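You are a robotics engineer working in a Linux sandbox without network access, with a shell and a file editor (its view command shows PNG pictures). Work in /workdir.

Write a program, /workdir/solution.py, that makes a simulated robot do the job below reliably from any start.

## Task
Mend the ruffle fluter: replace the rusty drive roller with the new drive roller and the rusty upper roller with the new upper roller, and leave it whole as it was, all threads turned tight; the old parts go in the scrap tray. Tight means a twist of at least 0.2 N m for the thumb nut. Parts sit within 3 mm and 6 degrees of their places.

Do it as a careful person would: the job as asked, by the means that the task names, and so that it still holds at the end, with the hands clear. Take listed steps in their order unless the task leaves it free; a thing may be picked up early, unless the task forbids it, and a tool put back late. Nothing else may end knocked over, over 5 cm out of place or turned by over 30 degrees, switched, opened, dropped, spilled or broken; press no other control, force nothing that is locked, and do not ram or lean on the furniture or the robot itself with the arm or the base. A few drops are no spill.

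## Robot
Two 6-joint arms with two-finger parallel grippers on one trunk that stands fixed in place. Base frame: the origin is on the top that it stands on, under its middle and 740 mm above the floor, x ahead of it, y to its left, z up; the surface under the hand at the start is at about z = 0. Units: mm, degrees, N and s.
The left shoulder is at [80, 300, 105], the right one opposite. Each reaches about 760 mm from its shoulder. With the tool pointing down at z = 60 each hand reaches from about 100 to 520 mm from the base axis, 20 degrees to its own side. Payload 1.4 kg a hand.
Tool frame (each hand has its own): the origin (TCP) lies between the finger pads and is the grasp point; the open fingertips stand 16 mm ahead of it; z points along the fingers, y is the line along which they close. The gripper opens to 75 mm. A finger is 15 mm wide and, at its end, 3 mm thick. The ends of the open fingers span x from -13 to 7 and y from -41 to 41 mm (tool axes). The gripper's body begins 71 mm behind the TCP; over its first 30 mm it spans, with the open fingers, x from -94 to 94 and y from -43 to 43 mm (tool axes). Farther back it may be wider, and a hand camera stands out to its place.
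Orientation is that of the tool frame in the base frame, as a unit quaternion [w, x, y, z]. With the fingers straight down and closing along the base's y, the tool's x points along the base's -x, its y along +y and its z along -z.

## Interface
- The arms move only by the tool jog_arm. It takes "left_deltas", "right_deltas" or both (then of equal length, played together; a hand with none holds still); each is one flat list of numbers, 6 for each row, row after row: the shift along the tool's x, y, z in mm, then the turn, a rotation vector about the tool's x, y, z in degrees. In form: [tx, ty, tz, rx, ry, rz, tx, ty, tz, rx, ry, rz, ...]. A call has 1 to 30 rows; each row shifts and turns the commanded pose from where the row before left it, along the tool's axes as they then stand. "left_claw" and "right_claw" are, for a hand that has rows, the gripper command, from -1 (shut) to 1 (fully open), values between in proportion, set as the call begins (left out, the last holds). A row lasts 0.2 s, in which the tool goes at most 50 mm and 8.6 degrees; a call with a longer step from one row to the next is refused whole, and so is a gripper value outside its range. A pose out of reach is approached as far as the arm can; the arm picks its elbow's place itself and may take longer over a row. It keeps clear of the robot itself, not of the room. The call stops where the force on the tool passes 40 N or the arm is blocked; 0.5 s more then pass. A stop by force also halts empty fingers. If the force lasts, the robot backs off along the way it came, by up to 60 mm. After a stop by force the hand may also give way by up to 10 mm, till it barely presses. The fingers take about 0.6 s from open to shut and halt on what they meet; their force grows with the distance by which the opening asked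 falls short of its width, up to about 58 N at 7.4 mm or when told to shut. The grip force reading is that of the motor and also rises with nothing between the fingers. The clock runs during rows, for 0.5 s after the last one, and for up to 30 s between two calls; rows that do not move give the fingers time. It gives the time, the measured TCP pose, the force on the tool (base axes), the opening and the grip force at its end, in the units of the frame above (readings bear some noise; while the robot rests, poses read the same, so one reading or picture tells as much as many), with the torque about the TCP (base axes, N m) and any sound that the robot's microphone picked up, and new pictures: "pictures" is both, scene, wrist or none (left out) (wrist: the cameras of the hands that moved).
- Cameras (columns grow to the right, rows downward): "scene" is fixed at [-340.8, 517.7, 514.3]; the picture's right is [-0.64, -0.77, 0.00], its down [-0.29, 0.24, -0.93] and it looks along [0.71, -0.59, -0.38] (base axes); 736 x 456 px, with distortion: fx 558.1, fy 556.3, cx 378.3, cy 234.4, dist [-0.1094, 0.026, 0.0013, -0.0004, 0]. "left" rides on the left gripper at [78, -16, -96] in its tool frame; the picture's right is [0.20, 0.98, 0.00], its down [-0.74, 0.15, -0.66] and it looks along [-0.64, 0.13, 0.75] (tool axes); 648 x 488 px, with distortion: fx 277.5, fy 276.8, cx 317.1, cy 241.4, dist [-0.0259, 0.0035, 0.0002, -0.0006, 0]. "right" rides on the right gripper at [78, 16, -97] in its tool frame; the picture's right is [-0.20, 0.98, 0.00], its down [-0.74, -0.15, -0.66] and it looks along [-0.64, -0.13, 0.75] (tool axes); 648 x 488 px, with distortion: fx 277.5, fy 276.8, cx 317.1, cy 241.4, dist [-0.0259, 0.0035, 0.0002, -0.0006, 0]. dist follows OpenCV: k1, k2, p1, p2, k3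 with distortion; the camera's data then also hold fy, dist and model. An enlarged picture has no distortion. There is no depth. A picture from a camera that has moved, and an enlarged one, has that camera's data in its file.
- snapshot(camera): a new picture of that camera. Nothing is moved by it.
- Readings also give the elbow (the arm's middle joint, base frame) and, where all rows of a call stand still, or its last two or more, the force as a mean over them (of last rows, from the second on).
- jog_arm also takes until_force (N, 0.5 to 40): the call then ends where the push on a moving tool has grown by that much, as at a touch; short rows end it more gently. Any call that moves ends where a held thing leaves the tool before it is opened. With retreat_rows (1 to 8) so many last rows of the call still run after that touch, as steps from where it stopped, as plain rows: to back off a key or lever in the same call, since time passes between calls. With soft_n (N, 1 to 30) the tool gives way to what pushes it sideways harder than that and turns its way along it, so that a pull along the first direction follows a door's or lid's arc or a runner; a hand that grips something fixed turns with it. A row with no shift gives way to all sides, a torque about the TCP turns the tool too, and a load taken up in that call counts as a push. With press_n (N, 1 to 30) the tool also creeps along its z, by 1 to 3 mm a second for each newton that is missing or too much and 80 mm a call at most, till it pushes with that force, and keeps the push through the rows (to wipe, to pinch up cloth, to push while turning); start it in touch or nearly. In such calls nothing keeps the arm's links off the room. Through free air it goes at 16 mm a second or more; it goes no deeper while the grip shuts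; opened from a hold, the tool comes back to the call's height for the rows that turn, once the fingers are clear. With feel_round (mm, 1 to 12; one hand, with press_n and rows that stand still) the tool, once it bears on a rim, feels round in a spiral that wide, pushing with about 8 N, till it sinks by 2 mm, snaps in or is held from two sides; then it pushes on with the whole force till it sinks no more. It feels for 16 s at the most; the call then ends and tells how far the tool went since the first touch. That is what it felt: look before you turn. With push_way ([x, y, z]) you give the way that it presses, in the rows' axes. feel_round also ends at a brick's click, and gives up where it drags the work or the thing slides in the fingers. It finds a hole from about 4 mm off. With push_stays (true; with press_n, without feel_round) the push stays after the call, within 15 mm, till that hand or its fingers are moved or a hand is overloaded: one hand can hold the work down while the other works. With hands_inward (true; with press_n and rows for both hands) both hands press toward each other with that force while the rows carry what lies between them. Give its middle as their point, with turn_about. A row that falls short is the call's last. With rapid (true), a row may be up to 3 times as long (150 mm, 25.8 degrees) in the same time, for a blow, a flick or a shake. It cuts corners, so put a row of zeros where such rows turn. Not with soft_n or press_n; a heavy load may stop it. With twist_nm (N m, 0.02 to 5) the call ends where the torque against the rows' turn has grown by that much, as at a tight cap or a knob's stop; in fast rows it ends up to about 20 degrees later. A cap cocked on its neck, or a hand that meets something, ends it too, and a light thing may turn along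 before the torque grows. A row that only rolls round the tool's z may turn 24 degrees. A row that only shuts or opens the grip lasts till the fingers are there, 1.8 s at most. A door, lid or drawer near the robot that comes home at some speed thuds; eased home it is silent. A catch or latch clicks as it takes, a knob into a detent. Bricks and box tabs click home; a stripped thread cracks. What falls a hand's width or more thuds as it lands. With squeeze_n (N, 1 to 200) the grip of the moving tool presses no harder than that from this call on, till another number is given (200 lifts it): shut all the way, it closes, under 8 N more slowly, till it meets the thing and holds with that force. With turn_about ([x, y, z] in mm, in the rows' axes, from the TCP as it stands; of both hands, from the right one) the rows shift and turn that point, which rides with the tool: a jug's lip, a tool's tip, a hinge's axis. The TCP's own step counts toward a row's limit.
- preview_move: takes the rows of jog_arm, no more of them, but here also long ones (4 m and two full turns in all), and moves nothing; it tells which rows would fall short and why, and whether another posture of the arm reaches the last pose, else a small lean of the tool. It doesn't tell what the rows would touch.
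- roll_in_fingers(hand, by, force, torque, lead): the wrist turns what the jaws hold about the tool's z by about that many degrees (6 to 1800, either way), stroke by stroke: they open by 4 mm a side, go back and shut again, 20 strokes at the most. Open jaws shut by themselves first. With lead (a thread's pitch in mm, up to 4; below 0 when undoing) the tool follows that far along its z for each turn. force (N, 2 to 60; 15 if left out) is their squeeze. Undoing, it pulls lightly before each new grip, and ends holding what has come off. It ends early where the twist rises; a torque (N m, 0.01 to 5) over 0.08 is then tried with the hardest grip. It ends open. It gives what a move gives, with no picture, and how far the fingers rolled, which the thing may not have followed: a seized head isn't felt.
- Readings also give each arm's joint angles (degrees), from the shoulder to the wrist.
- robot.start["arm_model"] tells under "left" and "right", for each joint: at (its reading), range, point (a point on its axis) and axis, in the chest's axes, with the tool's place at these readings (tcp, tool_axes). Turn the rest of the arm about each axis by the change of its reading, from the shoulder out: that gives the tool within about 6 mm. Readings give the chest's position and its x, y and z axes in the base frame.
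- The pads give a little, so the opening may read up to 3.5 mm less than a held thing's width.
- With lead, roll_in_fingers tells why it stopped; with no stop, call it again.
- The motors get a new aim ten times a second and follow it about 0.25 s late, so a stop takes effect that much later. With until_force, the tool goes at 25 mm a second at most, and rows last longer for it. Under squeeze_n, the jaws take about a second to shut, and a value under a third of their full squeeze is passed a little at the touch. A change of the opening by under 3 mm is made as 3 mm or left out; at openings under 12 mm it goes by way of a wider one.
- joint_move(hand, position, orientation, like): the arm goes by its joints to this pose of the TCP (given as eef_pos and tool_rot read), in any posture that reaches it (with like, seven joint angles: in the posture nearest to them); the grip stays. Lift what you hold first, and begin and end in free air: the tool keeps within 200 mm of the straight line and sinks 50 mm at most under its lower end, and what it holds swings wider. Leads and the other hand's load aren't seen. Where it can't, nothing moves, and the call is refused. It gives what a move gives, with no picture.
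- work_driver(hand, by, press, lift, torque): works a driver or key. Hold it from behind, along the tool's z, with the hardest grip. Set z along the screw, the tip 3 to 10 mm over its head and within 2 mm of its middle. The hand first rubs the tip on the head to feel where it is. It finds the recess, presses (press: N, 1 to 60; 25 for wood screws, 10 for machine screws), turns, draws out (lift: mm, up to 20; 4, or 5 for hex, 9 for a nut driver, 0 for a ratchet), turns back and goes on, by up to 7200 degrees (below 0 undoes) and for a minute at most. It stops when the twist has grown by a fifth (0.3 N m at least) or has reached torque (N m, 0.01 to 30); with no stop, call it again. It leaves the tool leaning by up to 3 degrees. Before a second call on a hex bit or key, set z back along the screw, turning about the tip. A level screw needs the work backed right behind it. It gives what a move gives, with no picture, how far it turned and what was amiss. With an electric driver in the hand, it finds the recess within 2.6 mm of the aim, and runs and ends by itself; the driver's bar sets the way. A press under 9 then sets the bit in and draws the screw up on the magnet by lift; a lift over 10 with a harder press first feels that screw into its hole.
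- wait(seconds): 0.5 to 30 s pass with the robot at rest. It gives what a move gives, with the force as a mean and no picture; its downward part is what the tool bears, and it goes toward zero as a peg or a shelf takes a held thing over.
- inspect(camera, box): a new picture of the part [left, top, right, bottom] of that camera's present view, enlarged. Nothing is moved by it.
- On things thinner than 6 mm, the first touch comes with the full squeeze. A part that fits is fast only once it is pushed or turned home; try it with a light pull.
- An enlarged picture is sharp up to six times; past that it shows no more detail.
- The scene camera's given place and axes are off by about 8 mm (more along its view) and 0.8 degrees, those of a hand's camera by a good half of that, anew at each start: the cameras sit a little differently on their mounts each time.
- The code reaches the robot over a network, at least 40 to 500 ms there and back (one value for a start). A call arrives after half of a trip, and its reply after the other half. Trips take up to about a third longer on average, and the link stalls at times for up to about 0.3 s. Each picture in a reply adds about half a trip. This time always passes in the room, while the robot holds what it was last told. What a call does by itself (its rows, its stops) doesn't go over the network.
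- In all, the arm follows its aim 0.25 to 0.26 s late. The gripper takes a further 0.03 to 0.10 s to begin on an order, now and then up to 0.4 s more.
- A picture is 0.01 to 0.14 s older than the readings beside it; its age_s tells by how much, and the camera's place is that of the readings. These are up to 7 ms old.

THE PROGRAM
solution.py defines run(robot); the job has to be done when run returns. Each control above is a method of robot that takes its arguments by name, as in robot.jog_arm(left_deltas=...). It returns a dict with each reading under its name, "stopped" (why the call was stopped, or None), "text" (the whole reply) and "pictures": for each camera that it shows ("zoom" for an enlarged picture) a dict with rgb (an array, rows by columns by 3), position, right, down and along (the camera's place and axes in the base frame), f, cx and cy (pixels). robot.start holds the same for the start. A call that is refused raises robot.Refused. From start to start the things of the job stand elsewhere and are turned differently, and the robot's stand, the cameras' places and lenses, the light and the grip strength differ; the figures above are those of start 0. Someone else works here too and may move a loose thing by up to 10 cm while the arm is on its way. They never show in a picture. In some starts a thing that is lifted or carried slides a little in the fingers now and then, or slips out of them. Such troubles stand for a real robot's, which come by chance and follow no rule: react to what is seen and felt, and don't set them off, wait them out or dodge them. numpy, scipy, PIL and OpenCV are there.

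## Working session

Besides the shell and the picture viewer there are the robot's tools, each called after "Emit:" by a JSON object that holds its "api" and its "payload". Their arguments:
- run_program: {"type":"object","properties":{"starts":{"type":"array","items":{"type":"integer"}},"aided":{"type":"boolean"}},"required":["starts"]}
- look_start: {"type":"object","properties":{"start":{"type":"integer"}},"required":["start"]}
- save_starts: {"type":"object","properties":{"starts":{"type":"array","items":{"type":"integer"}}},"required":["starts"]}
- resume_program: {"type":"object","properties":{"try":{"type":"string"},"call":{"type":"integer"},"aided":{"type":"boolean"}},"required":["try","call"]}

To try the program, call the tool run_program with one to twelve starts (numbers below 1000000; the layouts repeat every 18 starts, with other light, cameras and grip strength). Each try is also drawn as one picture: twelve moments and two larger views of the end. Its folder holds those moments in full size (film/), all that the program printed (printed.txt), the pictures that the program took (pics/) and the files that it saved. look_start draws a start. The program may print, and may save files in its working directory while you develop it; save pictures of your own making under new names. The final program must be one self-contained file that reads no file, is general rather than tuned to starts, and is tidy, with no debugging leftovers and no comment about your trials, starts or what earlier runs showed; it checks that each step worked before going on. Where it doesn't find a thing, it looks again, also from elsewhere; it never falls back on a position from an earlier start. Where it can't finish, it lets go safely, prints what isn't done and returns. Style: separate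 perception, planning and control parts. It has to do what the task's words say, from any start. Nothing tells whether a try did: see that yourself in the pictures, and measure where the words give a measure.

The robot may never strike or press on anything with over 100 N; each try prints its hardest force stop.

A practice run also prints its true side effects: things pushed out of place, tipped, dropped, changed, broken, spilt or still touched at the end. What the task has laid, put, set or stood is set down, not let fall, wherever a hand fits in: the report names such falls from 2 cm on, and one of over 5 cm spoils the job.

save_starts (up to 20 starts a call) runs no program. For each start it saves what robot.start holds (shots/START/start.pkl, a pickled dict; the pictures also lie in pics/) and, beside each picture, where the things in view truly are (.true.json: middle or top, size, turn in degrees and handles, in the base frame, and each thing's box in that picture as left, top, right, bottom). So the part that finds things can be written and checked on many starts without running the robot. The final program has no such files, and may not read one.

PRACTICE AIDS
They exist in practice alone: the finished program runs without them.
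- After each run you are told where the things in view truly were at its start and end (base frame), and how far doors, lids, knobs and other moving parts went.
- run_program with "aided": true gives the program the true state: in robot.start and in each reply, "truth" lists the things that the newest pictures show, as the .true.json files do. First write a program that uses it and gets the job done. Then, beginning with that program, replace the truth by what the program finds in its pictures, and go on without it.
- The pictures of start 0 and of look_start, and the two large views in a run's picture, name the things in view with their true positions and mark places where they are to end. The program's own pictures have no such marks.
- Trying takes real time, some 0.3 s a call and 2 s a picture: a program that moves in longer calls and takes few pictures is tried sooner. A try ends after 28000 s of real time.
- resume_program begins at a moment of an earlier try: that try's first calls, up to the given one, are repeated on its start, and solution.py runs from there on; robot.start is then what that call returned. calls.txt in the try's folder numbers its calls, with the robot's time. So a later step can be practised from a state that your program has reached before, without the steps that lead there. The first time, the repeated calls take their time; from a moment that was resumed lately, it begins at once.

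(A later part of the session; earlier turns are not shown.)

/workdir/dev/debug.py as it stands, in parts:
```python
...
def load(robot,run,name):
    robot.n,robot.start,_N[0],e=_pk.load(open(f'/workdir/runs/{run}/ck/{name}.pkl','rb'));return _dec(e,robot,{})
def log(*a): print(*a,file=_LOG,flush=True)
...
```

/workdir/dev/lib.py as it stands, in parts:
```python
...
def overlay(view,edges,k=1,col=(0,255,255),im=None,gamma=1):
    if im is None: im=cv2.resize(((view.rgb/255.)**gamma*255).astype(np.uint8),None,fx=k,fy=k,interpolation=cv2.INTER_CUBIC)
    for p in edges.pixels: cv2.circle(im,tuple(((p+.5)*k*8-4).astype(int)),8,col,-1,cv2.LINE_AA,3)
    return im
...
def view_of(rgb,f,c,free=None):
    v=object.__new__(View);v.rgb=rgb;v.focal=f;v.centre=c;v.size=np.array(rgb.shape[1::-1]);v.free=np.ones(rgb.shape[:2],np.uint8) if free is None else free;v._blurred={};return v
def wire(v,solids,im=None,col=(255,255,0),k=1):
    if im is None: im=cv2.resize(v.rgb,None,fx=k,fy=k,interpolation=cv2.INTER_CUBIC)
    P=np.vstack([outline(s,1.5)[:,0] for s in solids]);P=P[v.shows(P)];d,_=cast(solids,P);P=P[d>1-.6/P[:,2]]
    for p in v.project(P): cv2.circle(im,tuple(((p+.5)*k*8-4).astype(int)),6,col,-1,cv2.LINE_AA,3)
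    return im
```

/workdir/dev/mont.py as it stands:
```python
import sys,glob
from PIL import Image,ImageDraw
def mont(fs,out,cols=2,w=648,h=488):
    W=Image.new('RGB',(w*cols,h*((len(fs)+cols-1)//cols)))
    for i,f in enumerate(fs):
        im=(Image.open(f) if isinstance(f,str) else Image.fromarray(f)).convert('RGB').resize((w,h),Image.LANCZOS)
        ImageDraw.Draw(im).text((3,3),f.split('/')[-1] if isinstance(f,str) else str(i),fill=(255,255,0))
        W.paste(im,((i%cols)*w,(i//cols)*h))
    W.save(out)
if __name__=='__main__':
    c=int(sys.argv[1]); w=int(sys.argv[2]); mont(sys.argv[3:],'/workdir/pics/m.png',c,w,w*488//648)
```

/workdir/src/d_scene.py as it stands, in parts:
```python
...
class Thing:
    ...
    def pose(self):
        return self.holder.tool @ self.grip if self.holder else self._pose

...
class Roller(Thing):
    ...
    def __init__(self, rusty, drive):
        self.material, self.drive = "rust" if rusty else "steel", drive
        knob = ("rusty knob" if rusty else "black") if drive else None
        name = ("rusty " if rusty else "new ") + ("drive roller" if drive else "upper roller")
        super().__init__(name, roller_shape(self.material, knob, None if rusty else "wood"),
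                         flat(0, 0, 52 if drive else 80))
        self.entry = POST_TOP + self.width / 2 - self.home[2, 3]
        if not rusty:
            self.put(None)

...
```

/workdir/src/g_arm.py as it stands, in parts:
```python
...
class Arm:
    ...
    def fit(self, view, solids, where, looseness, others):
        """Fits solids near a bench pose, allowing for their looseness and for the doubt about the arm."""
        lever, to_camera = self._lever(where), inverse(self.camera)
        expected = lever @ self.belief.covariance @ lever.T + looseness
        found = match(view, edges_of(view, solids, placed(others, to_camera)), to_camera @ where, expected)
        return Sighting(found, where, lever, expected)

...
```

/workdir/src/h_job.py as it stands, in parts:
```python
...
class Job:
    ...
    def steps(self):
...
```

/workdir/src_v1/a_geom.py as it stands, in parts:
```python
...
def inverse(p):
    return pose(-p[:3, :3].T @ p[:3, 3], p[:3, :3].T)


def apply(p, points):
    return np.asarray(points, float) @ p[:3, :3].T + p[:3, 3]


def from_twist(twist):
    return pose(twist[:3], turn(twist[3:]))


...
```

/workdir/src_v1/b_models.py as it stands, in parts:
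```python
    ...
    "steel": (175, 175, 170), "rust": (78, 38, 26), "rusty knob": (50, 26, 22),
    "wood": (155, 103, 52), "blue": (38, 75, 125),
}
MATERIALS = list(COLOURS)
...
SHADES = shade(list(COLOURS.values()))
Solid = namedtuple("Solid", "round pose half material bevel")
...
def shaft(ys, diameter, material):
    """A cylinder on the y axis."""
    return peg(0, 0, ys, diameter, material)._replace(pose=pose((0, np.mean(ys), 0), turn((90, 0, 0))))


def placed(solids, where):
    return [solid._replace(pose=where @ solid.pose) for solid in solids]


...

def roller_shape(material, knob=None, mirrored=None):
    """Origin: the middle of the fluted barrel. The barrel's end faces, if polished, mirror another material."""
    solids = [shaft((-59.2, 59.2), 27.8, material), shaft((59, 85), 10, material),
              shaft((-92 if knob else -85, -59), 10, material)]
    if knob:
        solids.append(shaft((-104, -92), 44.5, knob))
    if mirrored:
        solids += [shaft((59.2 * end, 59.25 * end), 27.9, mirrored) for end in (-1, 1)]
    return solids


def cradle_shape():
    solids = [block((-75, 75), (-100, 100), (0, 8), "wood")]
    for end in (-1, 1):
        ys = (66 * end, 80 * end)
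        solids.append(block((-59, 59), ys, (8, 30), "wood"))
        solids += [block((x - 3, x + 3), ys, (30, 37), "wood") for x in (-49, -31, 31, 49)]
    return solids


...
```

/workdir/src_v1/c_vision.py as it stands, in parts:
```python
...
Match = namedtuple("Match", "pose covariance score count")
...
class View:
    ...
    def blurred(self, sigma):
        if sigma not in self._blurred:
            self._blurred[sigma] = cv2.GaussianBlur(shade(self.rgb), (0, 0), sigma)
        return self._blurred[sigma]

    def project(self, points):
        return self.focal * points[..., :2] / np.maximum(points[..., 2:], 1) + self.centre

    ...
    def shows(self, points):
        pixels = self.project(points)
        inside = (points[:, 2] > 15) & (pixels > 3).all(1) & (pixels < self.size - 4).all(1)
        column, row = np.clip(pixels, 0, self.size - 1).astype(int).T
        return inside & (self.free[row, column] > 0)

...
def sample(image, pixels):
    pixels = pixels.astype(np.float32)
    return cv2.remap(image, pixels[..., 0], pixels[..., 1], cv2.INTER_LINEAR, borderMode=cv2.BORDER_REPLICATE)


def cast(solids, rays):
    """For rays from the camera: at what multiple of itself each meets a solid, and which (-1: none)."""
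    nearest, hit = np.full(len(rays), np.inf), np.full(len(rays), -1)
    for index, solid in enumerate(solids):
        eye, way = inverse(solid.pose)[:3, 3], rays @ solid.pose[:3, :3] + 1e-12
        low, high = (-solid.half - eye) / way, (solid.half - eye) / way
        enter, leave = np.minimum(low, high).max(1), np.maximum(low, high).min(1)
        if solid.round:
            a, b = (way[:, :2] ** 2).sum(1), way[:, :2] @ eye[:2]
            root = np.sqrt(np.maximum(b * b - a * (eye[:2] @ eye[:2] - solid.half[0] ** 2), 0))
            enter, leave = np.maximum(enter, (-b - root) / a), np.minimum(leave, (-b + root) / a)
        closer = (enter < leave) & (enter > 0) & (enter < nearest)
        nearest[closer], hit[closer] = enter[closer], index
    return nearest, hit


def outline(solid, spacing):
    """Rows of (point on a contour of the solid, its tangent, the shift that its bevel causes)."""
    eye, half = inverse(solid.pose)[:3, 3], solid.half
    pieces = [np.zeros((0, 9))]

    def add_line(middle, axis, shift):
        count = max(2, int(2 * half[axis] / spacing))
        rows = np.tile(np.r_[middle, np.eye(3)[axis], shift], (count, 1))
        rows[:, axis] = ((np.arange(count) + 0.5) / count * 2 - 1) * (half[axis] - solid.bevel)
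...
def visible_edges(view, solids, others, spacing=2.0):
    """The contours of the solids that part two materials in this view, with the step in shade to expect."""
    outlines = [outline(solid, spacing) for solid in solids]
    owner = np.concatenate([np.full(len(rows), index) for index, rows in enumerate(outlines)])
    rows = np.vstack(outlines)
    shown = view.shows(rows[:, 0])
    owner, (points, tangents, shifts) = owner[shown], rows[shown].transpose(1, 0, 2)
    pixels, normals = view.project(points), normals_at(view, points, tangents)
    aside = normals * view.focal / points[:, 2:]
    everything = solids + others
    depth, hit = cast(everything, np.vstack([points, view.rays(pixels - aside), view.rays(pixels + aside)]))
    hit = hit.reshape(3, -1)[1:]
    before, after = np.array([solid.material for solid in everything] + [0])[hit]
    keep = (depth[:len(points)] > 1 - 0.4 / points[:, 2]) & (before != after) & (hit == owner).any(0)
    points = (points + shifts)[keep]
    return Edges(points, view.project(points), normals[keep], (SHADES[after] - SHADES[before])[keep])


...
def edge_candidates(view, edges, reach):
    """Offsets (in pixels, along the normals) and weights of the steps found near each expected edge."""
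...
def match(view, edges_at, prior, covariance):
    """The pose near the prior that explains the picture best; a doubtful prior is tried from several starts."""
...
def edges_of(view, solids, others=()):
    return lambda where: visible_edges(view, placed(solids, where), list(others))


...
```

```bash
cd /workdir && grep -B1 "= gauge\|= spot new" runs/018_start[046]/log.txt | grep -v "^--" | cut -c1-200 | sed 's/runs.018_//; s/.log.txt//' | paste - - | awk '{print}' | sed 's/ sd\[[^]]*\]//; s/grip.*//' | cut -c1-230 | grep -v "thumb"
```

```text
start0-  fit49 score 0.81 n115 f339 d[ 0.7  0.3  0.2  0.  -0.   0.2] 0.2s	start0:  = gauge yoke True [-120.8, 9.9, 15.1, -0.1, 0.5, 0.1]  err[1.3, -1.0, 0.1] tilt1 
start0-  fit55 score 0.93 n132 f340 d[ 0.1  1.3  0.7 -0.1  0.   0.2] 0.0s	start0:  = gauge rusty upper roller True [38.6, -297.4, 32.4, 0.6, -0.6, 164.6]  err[2.6, 0.6, 0.4] tilt89 
start0-  fit61 score 0.90 n120 f326 d[ 1.2  0.8  0.9  0.2  0.1 -0. ] 0.0s	start0:  = gauge rusty drive roller True [-20.0, -266.4, 38.0, -1.7, 0.8, -15.3]  err[1.5, 1.5, 0.3] tilt89 
start0-  fit63 score 0.78 n296 f399 d[ 1.9 -4.8  2.5 -0.3 -0.3 -0.2] 0.9s	start0:  = spot new drive roller True [-110.7, 288.3, 35.1, 0.0, 0.0, -12.1]  err[-2.7, 4.0, 0.1] tilt90 
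start0-  fit64 score 0.62 n292 f339 d[-0.6  0.4 -0.2  0.2  0.1  0.1] 1.1s	start0:  = spot new drive roller True [-111.0, 288.3, 35.0, 0.1, 0.0, -12.0]  err[-2.9, 4.0, 0.0] tilt90 
start0-  fit65 score 0.77 n200 f336 d[-0.2  0.5 -1.3  1.5 -0.   0.5] 0.3s	start0:  = gauge new drive roller True [-114.0, 291.3, 51.0, 2.0, 0.6, -11.3]  err[-0.9, 3.0, -0.3] tilt91 
start0-  fit67 score 0.62 n232 f342 d[-0.1 -0.2  0.3 -0.7 -0.  -0.1] 0.3s	start0:  = gauge new drive roller True [2.6, 1.6, 104.3, 1.3, 0.9, 0.0]  err[0.6, 4.1, -1.9] tilt91 
start0-  fit69 score 0.82 n159 f511 d[-0.   0.3 -0.   0.  -0.  -0. ] 0.3s	start0:  = spot new drive roller True [-0.0, 0.3, 52.0, 0.0, -0.0, -0.0]  err[-0.0, 1.8, -0.0] tilt90 
start0-  fit70 score 0.78 n209 f430 d[ 1.  -2.1 -0.7  0.1  0.1 -0.2] 0.8s	start0:  = spot new upper roller True [-32.0, 272.3, 34.9, 0.1, 0.0, -12.2]  err[-2.0, 4.3, -0.1] tilt90 
start0-  fit71 score 0.55 n219 f357 d[-1.3 -0.  -0.8  0.1  0.2 -0.3] 0.3s	start0:  = spot new upper roller True [-32.4, 272.2, 34.9, 0.2, 0.0, -12.5]  err[-2.4, 4.2, -0.1] tilt90 
start0-  fit72 score 0.74 n155 f360 d[ 0.   0.6 -0.9  0.8  0.   0.1] 0.3s	start0:  = gauge new upper roller True [-34.8, 274.3, 49.9, 1.1, 0.3, -12.3]  err[-1.8, 4.3, -0.1] tilt90 
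start0-  fit74 score 0.56 n180 f364 d[ 0.  -0.4  0.5 -0.7 -0.   0. ] 0.3s	start0:  = gauge new upper roller True [-0.7, -2.3, 109.0, 0.5, 0.5, -0.1]  err[0.3, 2.7, 0.0] tilt91 
start0-  fit76 score 0.81 n184 f496 d[-0.5  2.2  0.4 -0.2 -0.   0.4] 0.3s	start0:  = spot new upper roller True [-0.4, 2.1, 80.3, -0.2, -0.0, 0.4]  err[-0.4, 1.1, 0.3] tilt90 
start0-  fit79 score 0.85 n116 f333 d[ 1.6  0.3  0.2 -0.1  0.1  0.5] 0.2s	start0:  = gauge yoke True [-115.6, 10.8, 17.2, 0.1, 0.2, -1.2]  err[0.4, -1.2, 0.2] tilt0 
start0-  fit81 score 0.87 n115 f332 d[ 0.2 -0.  -0.4  0.  -0.2 -0.1] 0.2s	start0:  = gauge yoke True [-0.3, 1.1, 117.9, 0.3, 0.1, 0.2]  err[-0.3, 1.0, -0.1] tilt0 
start0-  fit83 score 0.99 n117 f332 d[ 0.1 -0.3  0.2 -1.4 -0.2  0. ] 0.0s	start0:  = gauge yoke True [-1.4, -0.5, 114.2, -1.7, -0.1, 0.0]  err[0.6, -0.1, 0.2] tilt2 
start0-  fit85 score 0.95 n118 f335 d[ 0.1 -0.  -0.1 -0.3 -0.3 -0.1] 0.1s	start0:  = gauge yoke True [-0.7, -1.6, 113.7, -0.8, -0.4, -0.1]  err[0.2, 0.6, -1.3] tilt1 
start4-  fit49 score 0.75 n102 f349 d[-0.1  0.5  0.   0.1  0.  -0.1] 0.2s	start4:  = gauge yoke True [-121.2, 8.2, 18.9, 0.1, 0.1, 0.4]  err[-1.2, -1.8, 0.9] tilt0 
start4-  fit55 score 0.92 n132 f345 d[ 0.3  0.5  0.5 -0.2  0.   0.1] 0.1s	start4:  = gauge rusty upper roller True [29.1, -302.1, 31.2, -0.1, 0.7, -15.3]  err[1.1, -2.1, -0.8] tilt91 
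start4-  fit61 score 0.94 n145 f336 d[0.1 1.4 0.  0.1 0.  0.2] 0.0s	start4:  = gauge rusty drive roller True [-29.0, -273.4, 38.5, -3.3, 0.7, -15.3]  err[2.5, -1.5, 0.0] tilt88 
start4-  fit63 score 0.74 n257 f385 d[-5.6 -0.  -0.5 -0.   0.1 -0.1] 0.8s	start4:  = spot new drive roller True [44.2, 310.3, 35.0, 0.0, 0.1, -9.1]  err[-0.3, 6.9, -0.0] tilt90 
start4-  fit64 score 0.65 n249 f329 d[ 0.8 -1.3  0.4  0.1 -0.1 -0.2] 0.4s	start4:  = spot new drive roller True [44.2, 309.5, 35.0, 0.1, 0.1, -9.2]  err[-0.3, 6.2, 0.0] tilt90 
start4-  fit65 score 0.74 n168 f330 d[ 0.   0.4 -0.6  0.9 -0.   0.2] 0.3s	start4:  = gauge new drive roller True [41.0, 308.7, 46.9, 0.8, 1.4, -9.0]  err[-1.5, 6.4, -1.2] tilt90 
start4-  fit67 score 0.67 n234 f334 d[ 0.  -3.1 -0.1  0.5 -0.   0.1] 0.3s	start4:  = gauge new drive roller True [-3.4, -3.3, 110.1, 1.8, 0.4, -0.0]  err[0.6, 0.2, -0.2] tilt91 
start4-  fit69 score 0.81 n165 f470 d[ 0.3  0.8  0.8  0.2 -0.  -0.2] 0.3s	start4:  = spot new drive roller True [0.3, 0.7, 52.7, 0.2, 0.0, -0.2]  err[0.3, 1.2, 0.7] tilt90 
start4-  fit70 score 0.83 n204 f416 d[-3.1 -4.5 -0.1  0.1  0.  -0.3] 0.8s	start4:  = spot new upper roller True [123.9, 293.6, 34.9, 0.1, 0.1, -9.2]  err[0.9, 2.6, -0.1] tilt90 
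start4-  fit71 score 0.72 n202 f357 d[-0.6  0.4 -0.1  0.1  0.   0.4] 0.2s	start4:  = spot new upper roller True [123.6, 293.7, 34.9, 0.2, 0.1, -8.9]  err[0.6, 2.7, -0.1] tilt90 
start4-  fit72 score 0.68 n147 f350 d[-0.4  1.3 -0.7  1.6 -0.  -0.3] 0.2s	start4:  = gauge new upper roller True [121.4, 294.4, 47.6, 1.3, 0.8, -9.2]  err[-0.6, 3.4, -0.4] tilt90 
start4-  fit74 score 0.68 n182 f347 d[ 0.2 -0.7  1.3 -0.6  0.   0. ] 0.2s	start4:  = gauge new upper roller True [-2.0, 3.2, 109.1, 0.6, -2.8, 179.4]  err[0.0, 3.2, 2.1] tilt88 
start4-  fit76 score 0.59 n157 f347 d[-0.1  0.3 -0.3  0.3 -0.  -0.1] 0.2s	start4:  = gauge new upper roller True [1.1, -1.6, 110.8, -0.4, 0.7, 179.6]  err[-0.9, 2.4, 0.8] tilt90 
start4-  fit78 score 0.72 n207 f443 d[-0.4  0.1 -0.3  0.1 -0.  -0. ] 0.2s	start4:  = spot new upper roller True [0.4, -0.1, 79.8, 0.0, 0.1, 180.0]  err[0.4, 0.9, -0.2] tilt90 
start4-  fit81 score 0.75 n102 f349 d[ 0.7  0.   0.5  0.1  0.1 -0.1] 0.3s	start4:  = gauge yoke True [-121.0, 9.7, 17.5, 0.1, -0.0, 0.2]  err[-2.0, -0.4, 0.5] tilt0 
start4-  fit83 score 0.88 n99 f349 d[ 0.  -0.1  0.2 -0.2  0.   0.1] 0.2s	start4:  = gauge yoke True [0.1, -3.7, 123.7, -0.4, -0.3, 0.1]  err[-0.9, -0.7, -0.3] tilt0 
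start6-  fit47 score 0.98 n119 f356 d[-0.4 -0.2  0.5 -0.1 -0.1 -0.1] 0.1s	start6:  = gauge yoke True [-122.7, -1.0, 16.3, 0.1, -0.1, 0.2]  err[1.3, -1.0, 1.3] tilt1 
start6-  fit53 score 0.96 n124 f349 d[-0.9 -0.2 -0.2 -0.4 -0.   0.1] 0.0s	start6:  = gauge rusty upper roller True [32.6, -302.6, 35.3, -0.2, 0.8, -14.9]  err[0.6, -4.6, -2.7] tilt92 
start6-  fit59 score 0.95 n143 f333 d[-2.6  2.   0.2 -0.5 -0.1 -0.4] 0.1s	start6:  = gauge rusty drive roller True [-27.9, -273.6, 36.0, -4.0, 1.1, -15.5]  err[1.5, -3.7, -1.3] tilt88 
start6-  fit61 score 0.76 n255 f380 d[-0.7  0.3 -0.8  0.1  0.1 -0.3] 0.9s	start6:  = spot new drive roller True [-22.6, 264.6, 35.1, 0.1, 0.1, 12.5]  err[-0.6, 6.3, 0.0] tilt90 
start6-  fit62 score 0.73 n253 f320 d[-0.4 -0.3 -0.4  0.2  0.1 -0.2] 0.3s	start6:  = spot new drive roller True [-22.6, 264.3, 35.0, 0.1, 0.1, 12.4]  err[-0.6, 6.0, 0.0] tilt90 
start6-  fit63 score 0.80 n182 f323 d[ 0.4 -0.2  0.1  0.5  0.   0.1] 0.3s	start6:  = gauge new drive roller True [-26.8, 265.4, 50.3, 1.0, 1.2, 12.3]  err[-0.7, 6.1, 0.1] tilt90 
start6-  fit65 score 0.67 n232 f323 d[ 0.3 -2.7 -1.1  2.9 -0.   0. ] 0.3s	start6:  = gauge new drive roller True [-2.3, -1.2, 112.4, 4.2, -0.2, -0.2]  err[0.7, 0.3, -0.3] tilt94 
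start6-  fit67 score 0.78 n160 f481 d[ 0.5  0.7  0.5  0.2 -0.  -0.1] 0.3s	start6:  = spot new drive roller True [0.5, 0.6, 52.5, 0.2, 0.0, -0.1]  err[0.5, 0.1, 0.4] tilt90 
start6-  fit68 score 0.77 n210 f415 d[-0.4 -0.  -0.4  0.1  0.1 -0.4] 0.9s	start6:  = spot new upper roller True [55.4, 282.1, 34.9, 0.0, 0.1, 12.4]  err[-0.6, 5.1, -0.1] tilt90 
start6-  fit69 score 0.72 n207 f346 d[-0.8 -0.2  0.2  0.1 -0.  -0.1] 0.4s	start6:  = spot new upper roller True [54.9, 281.9, 35.0, 0.1, 0.1, 12.3]  err[-1.1, 4.9, -0.0] tilt90 
start6-  fit70 score 0.72 n143 f344 d[ 0.9 -0.2  0.6 -0.3  0.1 -0.2] 0.3s	start6:  = gauge new upper roller True [52.3, 282.2, 48.6, -0.0, 1.1, 12.1]  err[-1.7, 5.2, 0.6] tilt90 
start6-  fit72 score 0.64 n165 f342 d[ 0.3 -2.2 -0.3 -1.8  0.  -0.4] 0.2s	start6:  = gauge new upper roller True [-1.8, -3.8, 112.7, -1.2, -0.1, -0.6]  err[0.2, 0.2, 0.7] tilt92 
start6-  fit74 score 0.84 n186 f436 d[-0.1  2.1  1.1  0.2 -0.   0.3] 0.2s	start6:  = spot new upper roller True [-0.1, 1.9, 81.0, 0.1, -0.0, 0.3]  err[-0.1, 0.9, 1.0] tilt90 
start6-  fit77 score 0.92 n110 f357 d[ 0.4  0.4 -0.2 -0.3 -0.2 -0.1] 0.0s	start6:  = gauge yoke True [-121.0, -1.3, 16.3, -0.9, 0.2, -0.4]  err[-3.0, -0.1, 0.3] tilt1 
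start6-  fit79 score 0.92 n111 f357 d[ 0.2  0.1 -0.2  0.2 -0.2 -0.1] 0.0s	start6:  = gauge yoke True [1.5, 3.1, 121.6, 0.6, -1.0, 0.2]  err[0.2, 0.0, -0.4] tilt0 
```

```bash
cd /workdir && python3 dev/mont.py 2 648 runs/018_start0/fits/067.jpg runs/018_start0/fits/074.jpg runs/018_start0/fits/071.jpg runs/018_start4/fits/074.jpg && ls pics/m.png
```

```text
pics/m.png
```

View /workdir/pics/m.png

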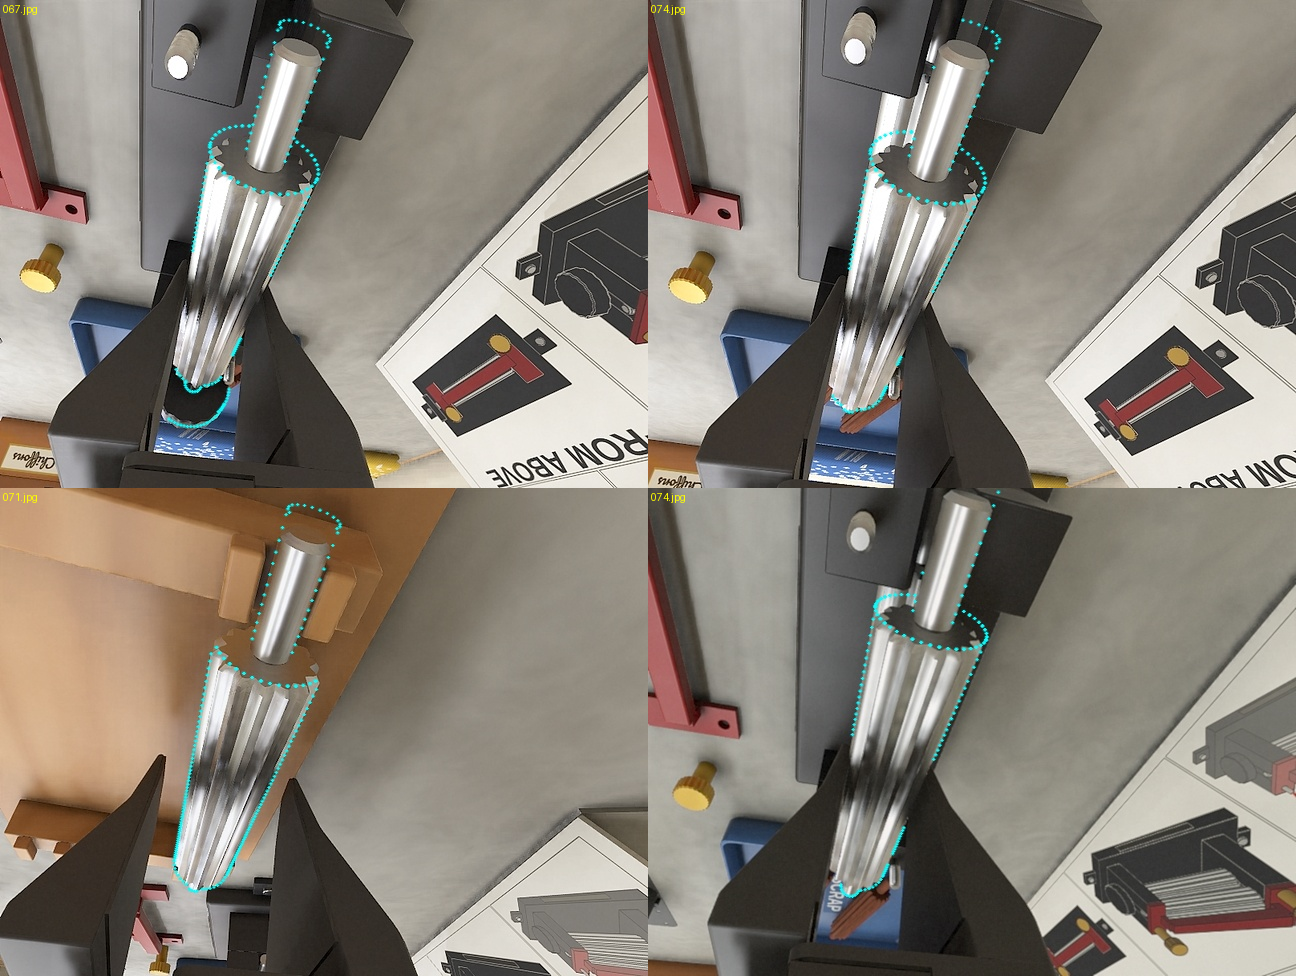

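```bash
cd /workdir && cat >> dev/lib.py <<'E'
def load_fit(run,n):
    d=pickle.load(open(f'/workdir/runs/{run}/fits/{n:03d}.pkl','rb'))
    v=view_of(cv2.imdecode(d['png'],1),d['f'],d['c'],cv2.imdecode(d['free'],0))
    return v,[Solid(*s) for s in d['args'][0]],[Solid(*s) for s in d['args'][1]],d['prior'],d['cov'],Match(*d['found'])
E
cat > dev/t13.py <<'E'
from lib import *
ims=[]
for run,n,dy in (('018_start0',67,-4.1),('018_start0',74,-2.7),('018_start6',65,-.3),('018_start0',71,0)):
    v,s,o,prior,cov,m=load_fit(run,n)
    P=m.pose@pose((0,dy,0));k=3
    c=(v.project(apply(P,[(0,70,0)]))[0]*k).astype(int)
    for w in (0,1):
        im=cv2.resize(v.rgb,None,fx=k,fy=k,interpolation=cv2.INTER_CUBIC)
        if w: im=wire(v,placed(s,P),im,(255,0,0),k)
        im=cv2.copyMakeBorder(im,400,400,400,400,0);ims.append(im[c[1]+400-300:c[1]+400+300,c[0]+400-200:c[0]+400+200])
cv2.imwrite('/workdir/pics/m.png',np.vstack([np.hstack(ims[:4]),np.hstack(ims[4:])])[...,::-1])
E
cd dev && python3 t13.py
```

```text
(no output)
```

View /workdir/pics/m.png

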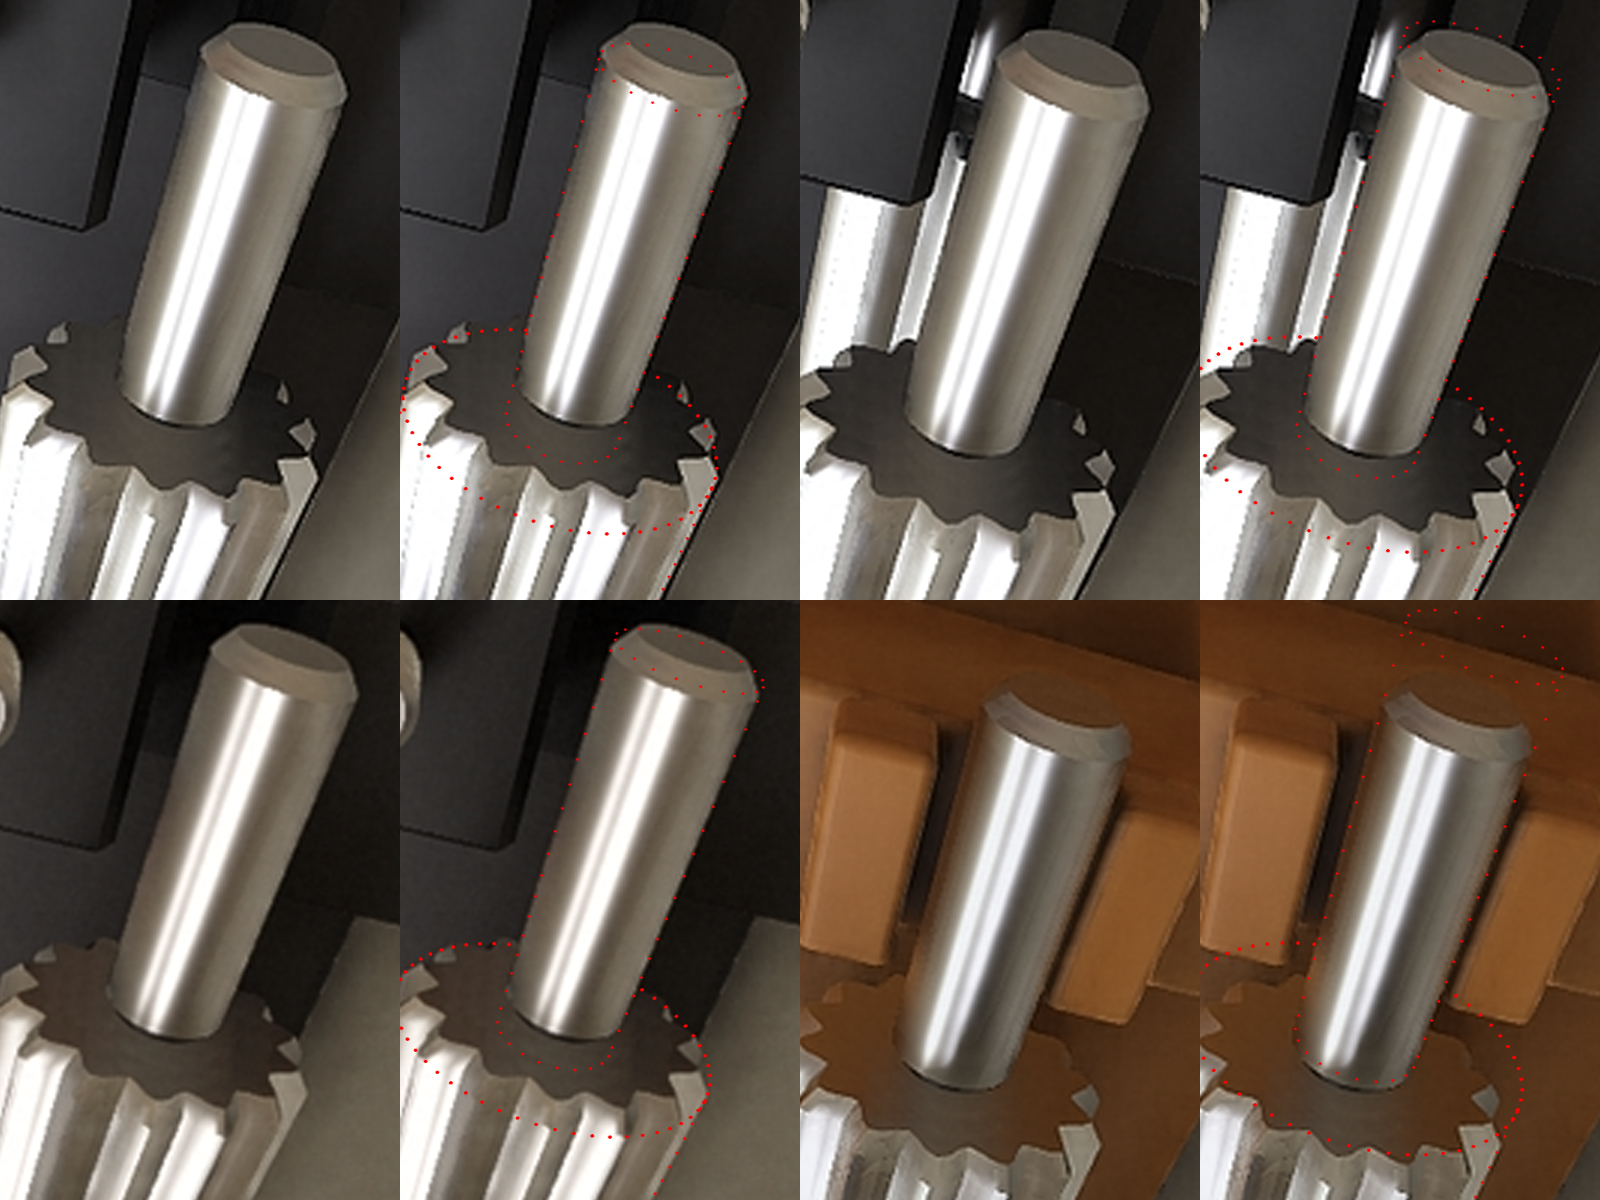

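```bash
cd /workdir && cp -r src src_v2 && python3 - <<'E'
def sub(path,a,b):
    s=open(path).read();assert s.count(a)==1,(path,a,s.count(a));open(path,'w').write(s.replace(a,b))
sub('src/b_models.py','''    "wood": (155, 103, 52), "blue": (38, 75, 125),
''','''    "wood": (155, 103, 52), "blue": (38, 75, 125), "mirror": (175, 175, 170),
''')
s=open('src/b_models.py').read()
a=s.index('def roller_shape(');b=s.index('def cradle_shape')
s=s[:a]+'''def roller_shape(material, knob):
    """Origin: the middle of the fluted barrel. A steel roller's end faces mirror what lies under them."""
    solids = [shaft((-58.8, 58.8), 27.8, material), shaft((-60.2, 60.2), 24.8, material),
              shaft((60, 84.4), 10, material), shaft((-92 if knob else -84.4, -60), 10, material)]
    if knob:
        solids.append(shaft((-104, -92), 44.5, knob))
    if material == "steel":
        solids += [shaft((60.2 * end, 60.25 * end), 24.9, "mirror") for end in (-1, 1)]
        solids += [shaft((84.95 * end, 85 * end), 8.4, "mirror") for end in (1, -1)[:1 if knob else 2]]
    return solids


'''+s[b:]
open('src/b_models.py','w').write(s)
sub('src/d_scene.py','roller_shape(self.material, knob, None if rusty else "wood")','roller_shape(self.material, knob)')
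s=open('src/c_vision.py').read()
a=s.index('def cast(');b=s.index('def outline(')
s=s[:a]+'''def cast(solids, rays, starts=((0, 0, 0),)):
    """For rays, by default from the camera: at what multiple of itself each meets a solid, and which (-1: none)."""
    nearest, hit = np.full(len(rays), np.inf), np.full(len(rays), -1)
    for index, solid in enumerate(solids):
        eye, way = apply(inverse(solid.pose), starts), rays @ solid.pose[:3, :3] + 1e-12
        low, high = (-solid.half - eye) / way, (solid.half - eye) / way
        enter, leave = np.minimum(low, high).max(1), np.maximum(low, high).min(1)
        if solid.round:
            a, b, c = ((u[:, :2] * v[:, :2]).sum(1) for u, v in ((way, way), (way, eye), (eye, eye)))
            root = np.sqrt(np.maximum(b * b - a * (c - solid.half[0] ** 2), 0))
            enter, leave = np.maximum(enter, (-b - root) / a), np.minimum(leave, (-b + root) / a)
        closer = (enter < leave) & (enter > 0) & (enter < nearest)
        nearest[closer], hit[closer] = enter[closer], index
    return nearest, hit


def materials_hit(solids, hit):
    return np.array([solid.material for solid in solids] + [MATERIALS.index("table")])[hit]


def materials_seen(solids, rays, depth, hit):
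    """What shows where cast rays end: the material there, or that which a mirror shows."""
    seen = materials_hit(solids, hit)
    dull = [solid for solid in solids if MATERIALS[solid.material] not in ("steel", "mirror")]
    mirrored = seen == MATERIALS.index("mirror")
    if mirrored.any():
        rays, normals = rays[mirrored], np.array([solids[index].pose[:3, 2] for index in hit[mirrored]])
        bounced = rays - 2 * normals * (rays * normals).sum(1, keepdims=True)
        seen[mirrored] = materials_hit(dull, cast(dull, bounced, rays * depth[mirrored, None])[1])
    return seen


'''+s[b:]
open('src/c_vision.py','w').write(s)
sub('src/c_vision.py','''    depth, hit = cast(everything, np.vstack([points, view.rays(pixels - aside), view.rays(pixels + aside)]))
    hit = hit.reshape(3, -1)[1:]
    before, after = np.array([solid.material for solid in everything] + [0])[hit]
    keep = (depth[:len(points)] > 1 - 0.4 / points[:, 2]) & (before != after) & (hit == owner).any(0)
''','''    rays = np.vstack([points, view.rays(pixels - aside), view.rays(pixels + aside)])
    depth, hit = cast(everything, rays)
    before, after = materials_seen(everything, rays, depth, hit).reshape(3, -1)[1:]
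    in_front = depth[:len(points)] > 1 - 0.4 / points[:, 2]
    keep = in_front & (before != after) & (hit.reshape(3, -1)[1:] == owner).any(0)
''')
E
cat > dev/t14.py <<'E'
from lib import *
import re
ims=[]
for run in ('018_start0','018_start4','018_start6'):
    L=open(f'/workdir/runs/{run}/log.txt').read().split('\n')
    for a,b in zip(L,L[1:]):
        g=re.match(r'\s+= (gauge|spot) (new|rusty) (drive|upper) roller True (\[.*?\])\s+err(\[.*?\])',b)
        if not g: continue
        n=int(re.match(r'\s+fit(\d+)',a).group(1));W=from_twist(np.array(eval(g.group(4))));err=np.array(eval(g.group(5)))
        v,s,o,prior,cov,m=load_fit(run,n)
        S=Roller(g.group(2)=='rusty',g.group(3)=='drive').solids
        f=edges_of(v,S,[x for x in o if x.half[2]>0.1]);m2=match(v,f,prior,cov)
        d=W@inverse(m.pose)@m2.pose
        print(run[-1],n,g.group(1),g.group(2),g.group(3),f'{m.score:.2f}->{m2.score:.2f}',err,(err+d[:3,3]-W[:3,3]).round(1),'at',W[:3,3].round())
        if (run[-1],n) in(('0',67),('0',74),('0',71),('4',74)): ims.append(overlay(v,f(m2.pose)))
cv2.imwrite('/workdir/pics/m.png',np.vstack([np.hstack(ims[:2]),np.hstack(ims[2:])])[...,::-1])
E
cd dev && python3 t14.py
```

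```text
0 52 spot rusty upper 0.68->0.91 [ 0.9 -0.   0. ] [ 0.9 -0.1  0. ] at [ 1. -0. 80.]
0 54 spot rusty upper 0.72->0.76 [ 0.8 -0.1  0. ] [ 0.8 -0.   0. ] at [ 1. -0. 80.]
0 55 gauge rusty upper 0.93->0.94 [2.6 0.6 0.4] [2.6 0.5 0.4] at [  39. -297.   32.]
0 56 spot rusty upper 0.95->0.94 [ 2.4 -1.3 -0.3] [ 2.4 -1.4 -0.2] at [  40. -296.   18.]
0 58 spot rusty drive 0.76->0.74 [-0.2  0.4  0.2] [-0.2  0.5  0.2] at [-0. -0. 52.]
0 60 spot rusty drive 0.69->0.75 [0.1 0.4 0.4] [0.1 0.5 0.5] at [ 0. -0. 52.]
0 61 gauge rusty drive 0.90->0.93 [1.5 1.5 0.3] [1.5 1.4 0.1] at [ -20. -266.   38.]
0 62 spot rusty drive 0.94->0.94 [ 2.1  0.1 -0. ] [2.1 0.3 0.1] at [ -22. -271.   21.]
0 63 spot new drive 0.78->0.82 [-2.7  4.   0.1] [-3.1  2.1 -0.3] at [-111.  288.   35.]
0 64 spot new drive 0.62->0.69 [-2.9  4.   0. ] [-3.4  1.5 -0.5] at [-111.  288.   35.]
0 65 gauge new drive 0.77->0.81 [-0.9  3.  -0.3] [-1.3  0.9 -0.5] at [-114.  291.   51.]
0 67 gauge new drive 0.62->0.83 [ 0.6  4.1 -1.9] [ 0.7  1.6 -2.2] at [  3.   2. 104.]
0 69 spot new drive 0.82->0.86 [-0.   1.8 -0. ] [-0.   0.7  0. ] at [-0.  0. 52.]
0 70 spot new upper 0.78->0.78 [-2.   4.3 -0.1] [-2.4  2.5 -0.2] at [-32. 272.  35.]
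0 71 spot new upper 0.55->0.70 [-2.4  4.2 -0.1] [-3.   1.6 -0.2] at [-32. 272.  35.]
0 72 gauge new upper 0.74->0.81 [-1.8  4.3 -0.1] [-2.4  1.7 -0.4] at [-35. 274.  50.]
0 74 gauge new upper 0.56->0.83 [0.3 2.7 0. ] [ 0.4  0.  -0.2] at [ -1.  -2. 109.]
0 76 spot new upper 0.81->0.80 [-0.4  1.1  0.3] [ 0.1 -0.6 -0.4] at [-0.  2. 80.]
4 52 spot rusty upper 0.64->0.65 [0.8 0.  0. ] [0.8 0.1 0.1] at [ 1.  0. 80.]
4 54 spot rusty upper 0.78->0.78 [ 0.4 -0.   0.3] [0.5 0.1 0.3] at [ 0. -0. 80.]
4 55 gauge rusty upper 0.92->0.90 [ 1.1 -2.1 -0.8] [ 1.1 -2.1 -0.7] at [  29. -302.   31.]
4 56 spot rusty upper 0.92->0.94 [ 3.  -2.8 -0.1] [ 3.1 -2.6 -0.2] at [  31. -302.   18.]
4 58 spot rusty drive 0.59->0.61 [-0.4  0.4  0.1] [-0.4  0.6  0.2] at [-0. -0. 52.]
4 60 spot rusty drive 0.79->0.80 [-0.4  0.8  0.2] [-0.4  0.8  0.2] at [-0.  0. 52.]
4 61 gauge rusty drive 0.94->0.95 [ 2.5 -1.5  0. ] [ 2.5 -1.5  0.1] at [ -29. -273.   38.]
4 62 spot rusty drive 0.93->0.93 [ 5.3 -2.   0.1] [ 5.3 -1.9  0.3] at [ -32. -273.   22.]
4 63 spot new drive 0.74->0.77 [-0.3  6.9 -0. ] [-0.5  5.2 -0.4] at [ 44. 310.  35.]
4 64 spot new drive 0.65->0.71 [-0.3  6.2  0. ] [-0.6  4.1 -0.1] at [ 44. 310.  35.]
4 65 gauge new drive 0.74->0.79 [-1.5  6.4 -1.2] [-1.8  4.9 -1. ] at [ 41. 309.  47.]
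4 67 gauge new drive 0.67->0.83 [ 0.6  0.2 -0.2] [0.5 1.7 0.1] at [ -3.  -3. 110.]
4 69 spot new drive 0.81->0.83 [0.3 1.2 0.7] [0.3 0.9 0.7] at [ 0.  1. 53.]
4 70 spot new upper 0.83->0.85 [ 0.9  2.6 -0.1] [ 1.1  4.1 -0.4] at [124. 294.  35.]
4 71 spot new upper 0.72->0.74 [ 0.6  2.7 -0.1] [ 0.9  4.5 -0.2] at [124. 294.  35.]
4 72 gauge new upper 0.68->0.72 [-0.6  3.4 -0.4] [-0.4  4.9 -0.3] at [121. 294.  48.]
4 74 gauge new upper 0.68->0.84 [0.  3.2 2.1] [0.2 0.6 1.1] at [ -2.   3. 109.]
4 76 gauge new upper 0.59->0.86 [-0.9  2.4  0.8] [-0.9  0.9  0.8] at [  1.  -2. 111.]
4 78 spot new upper 0.72->0.73 [ 0.4  0.9 -0.2] [ 0.3 -0.2  0. ] at [ 0. -0. 80.]
6 50 spot rusty upper 0.81->0.79 [0.5 0.2 0.1] [0.5 0.2 0.1] at [ 0.  0. 80.]
6 52 spot rusty upper 0.82->0.88 [0.3 0.2 0.4] [0.3 0.  0.4] at [ 0.  0. 80.]
6 53 gauge rusty upper 0.96->0.96 [ 0.6 -4.6 -2.7] [ 0.6 -4.6 -2.6] at [  33. -303.   35.]
6 54 spot rusty upper 0.86->0.84 [  0.1 -10.1  -0.1] [ 1.3 -5.6 -0.1] at [  35. -308.   18.]
6 56 spot rusty drive 0.66->0.64 [0.3 0.3 0. ] [0.3 0.5 0.1] at [ 0. -0. 52.]
6 58 spot rusty drive 0.76->0.77 [0.5 0.3 0.2] [0.5 0.3 0.2] at [ 0. -0. 52.]
6 59 gauge rusty drive 0.95->0.96 [ 1.5 -3.7 -1.3] [ 1.5 -3.7 -1.3] at [ -28. -274.   36.]
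6 60 spot rusty drive 0.92->0.93 [ 1.9 -3.9  0.1] [ 1.9 -3.8  0.2] at [ -26. -277.   22.]
6 61 spot new drive 0.76->0.79 [-0.6  6.3  0. ] [-0.2  4.8 -0.1] at [-23. 265.  35.]
6 62 spot new drive 0.73->0.76 [-0.6  6.   0. ] [-0.1  3.8 -0.3] at [-23. 264.  35.]
6 63 gauge new drive 0.80->0.86 [-0.7  6.1  0.1] [-0.4  4.6  0.1] at [-27. 265.  50.]
6 65 gauge new drive 0.67->0.83 [ 0.7  0.3 -0.3] [ 0.7  0.6 -0.3] at [ -2.  -1. 112.]
6 67 spot new drive 0.78->0.83 [0.5 0.1 0.4] [0.5 0.3 0.4] at [ 0.  1. 52.]
6 68 spot new upper 0.77->0.79 [-0.6  5.1 -0.1] [-0.3  3.6  0. ] at [ 55. 282.  35.]
6 69 spot new upper 0.72->0.72 [-1.1  4.9 -0. ] [-0.7  3.  -0. ] at [ 55. 282.  35.]
6 70 gauge new upper 0.72->0.74 [-1.7  5.2  0.6] [-1.3  3.2  0.8] at [ 52. 282.  49.]
6 72 gauge new upper 0.64->0.78 [0.2 0.2 0.7] [0.1 0.6 0.2] at [ -2.  -4. 113.]
6 74 spot new upper 0.84->0.85 [-0.1  0.9  1. ] [-0.1 -0.1  1.1] at [-0.  2. 81.]
```

```bash
cd /workdir && cat > dev/t15.py <<'E'
from lib import *
import collections
st=collections.defaultdict(list)
key={tuple((SHADES[j]-SHADES[i]).round(4)):(i,j) for i in range(9) for j in range(9) if i!=j}
for run in ('018_start0','018_start4','018_start6','018_start5'):
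    for f in sorted(glob.glob(f'/workdir/runs/{run}/fits/*.pkl'))[::2]:
        v,s,o,prior,cov,m=load_fit(run,int(f[-7:-4]))
        if m.score<.55: continue
        e=edges_of(v,s,o)(m.pose);scale=v.focal/np.median(e.points[:,2])
        off,w=edge_candidates(v,e,int(max(3,1.2*scale)))
        ok=((w>.2)&(np.abs(off)<max(1.2,.7*scale))).any(1)
        d=max(2.5,1.2*scale);sm=sample(v.blurred(1),e.pixels[:,None]+np.array([-d,d])[:,None]*e.normals[:,None])
        for k in range(len(ok)):
            i,j=key[tuple(e.steps[k].round(4))];a,b=sm[k]
            if i>j: i,j,a,b=j,i,b,a
            st[MATERIALS[i],MATERIALS[j]].append(np.r_[ok[k],b-a,SHADES[j]-SHADES[i]])
for k,x in sorted(st.items(),key=lambda kv:-len(kv[1])):
    x=np.array(x)
    if len(x)>60: print(f'{str(k):28}',len(x),f'{x[:,0].mean():.2f}',np.median(x[:,1:4],0),x[:,1:4].std(0),x[0,4:])
E
cd dev && python3 t15.py
```

```text
('table', 'black')           16915 0.90 [-0.74  0.02 -0.01] [0.33 0.14 0.04] [-1.13 -0.02 -0.1 ]
('black', 'rust')            7399 0.55 [0.34 0.52 0.16] [0.4  0.26 0.09] [0.23 0.88 0.27]
('table', 'red')             5067 0.91 [-0.7   1.44 -0.01] [0.32 0.33 0.08] [-0.84  1.94 -0.18]
('black', 'steel')           4533 0.73 [1.01 0.   0.01] [0.62 0.13 0.06] [1.44 0.   0.03]
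('steel', 'wood')            4436 0.78 [-0.53  0.4   0.3 ] [0.43 0.18 0.13] [-0.55  0.56  0.56]
('black', 'red')             4321 0.86 [ 0.31  1.16 -0.  ] [0.37 0.29 0.06] [ 0.29  1.96 -0.08]
('red', 'rust')              3286 0.57 [-0.29 -0.63  0.1 ] [0.33 0.27 0.06] [-0.06 -1.08  0.35]
('table', 'brass')           2888 0.85 [-0.63  0.41  0.71] [0.36 0.23 0.17] [-0.48  0.41  0.99]
('red', 'brass')             2417 0.51 [ 0.17 -0.49  0.49] [0.48 0.59 0.21] [ 0.36 -1.53  1.17]
('table', 'blue')            1878 0.89 [-0.54 -0.68 -0.48] [0.49 0.2  0.13] [-0.48 -0.85 -0.55]
('red', 'steel')             1243 0.77 [ 0.53 -1.28 -0.03] [0.41 0.3  0.06] [ 1.15 -1.96  0.11]
('table', 'steel')           860 0.43 [0.02 0.01 0.  ] [0.33 0.16 0.06] [ 0.31 -0.02 -0.07]
('rust', 'blue')             763 0.94 [ 0.21 -1.31 -0.66] [0.36 0.25 0.14] [ 0.42 -1.71 -0.73]
('brass', 'blue')            715 0.72 [ 0.31 -0.69 -0.87] [0.54 0.27 0.22] [-0.   -1.27 -1.54]
('black', 'rusty knob')      711 0.52 [0.07 0.47 0.06] [0.36 0.16 0.05] [-0.02  0.73  0.11]
('red', 'blue')              693 0.81 [ 0.17 -1.36 -0.31] [0.4  0.46 0.13] [ 0.36 -2.79 -0.38]
('black', 'wood')            564 0.46 [0.15 0.06 0.09] [0.43 0.2  0.16] [0.89 0.56 0.59]
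('table', 'rusty knob')      480 0.79 [-0.53  0.59  0.01] [0.36 0.2  0.04] [-1.15  0.71  0.01]
('black', 'blue')            373 0.62 [ 0.16 -0.42 -0.28] [0.57 0.32 0.12] [ 0.65 -0.83 -0.45]
('red', 'rusty knob')        289 0.78 [-0.23 -0.91  0.03] [0.17 0.2  0.03] [-0.31 -1.23  0.19]
('steel', 'blue')            255 0.83 [-0.45 -0.42 -0.36] [0.35 0.28 0.12] [-0.79 -0.83 -0.48]
('black', 'brass')           236 0.61 [0.29 0.34 0.68] [0.68 0.26 0.2 ] [0.65 0.43 1.09]
('red', 'wood')              225 0.74 [ 0.23 -0.91  0.34] [0.4  0.22 0.14] [ 0.6  -1.4   0.66]
('table', 'wood')            194 0.67 [-0.01  0.43  0.31] [0.16 0.21 0.16] [-0.24  0.54  0.49]
('brass', 'rust')            188 0.74 [-0.36  0.26 -0.52] [0.27 0.1  0.09] [-0.42  0.45 -0.82]
('brass', 'steel')           140 0.97 [ 0.52 -0.37 -0.73] [0.46 0.14 0.14] [ 0.79 -0.43 -1.06]
('brass', 'wood')            84 0.62 [ 0.27  0.14 -0.31] [0.27 0.07 0.09] [ 0.24  0.12 -0.5 ]
```

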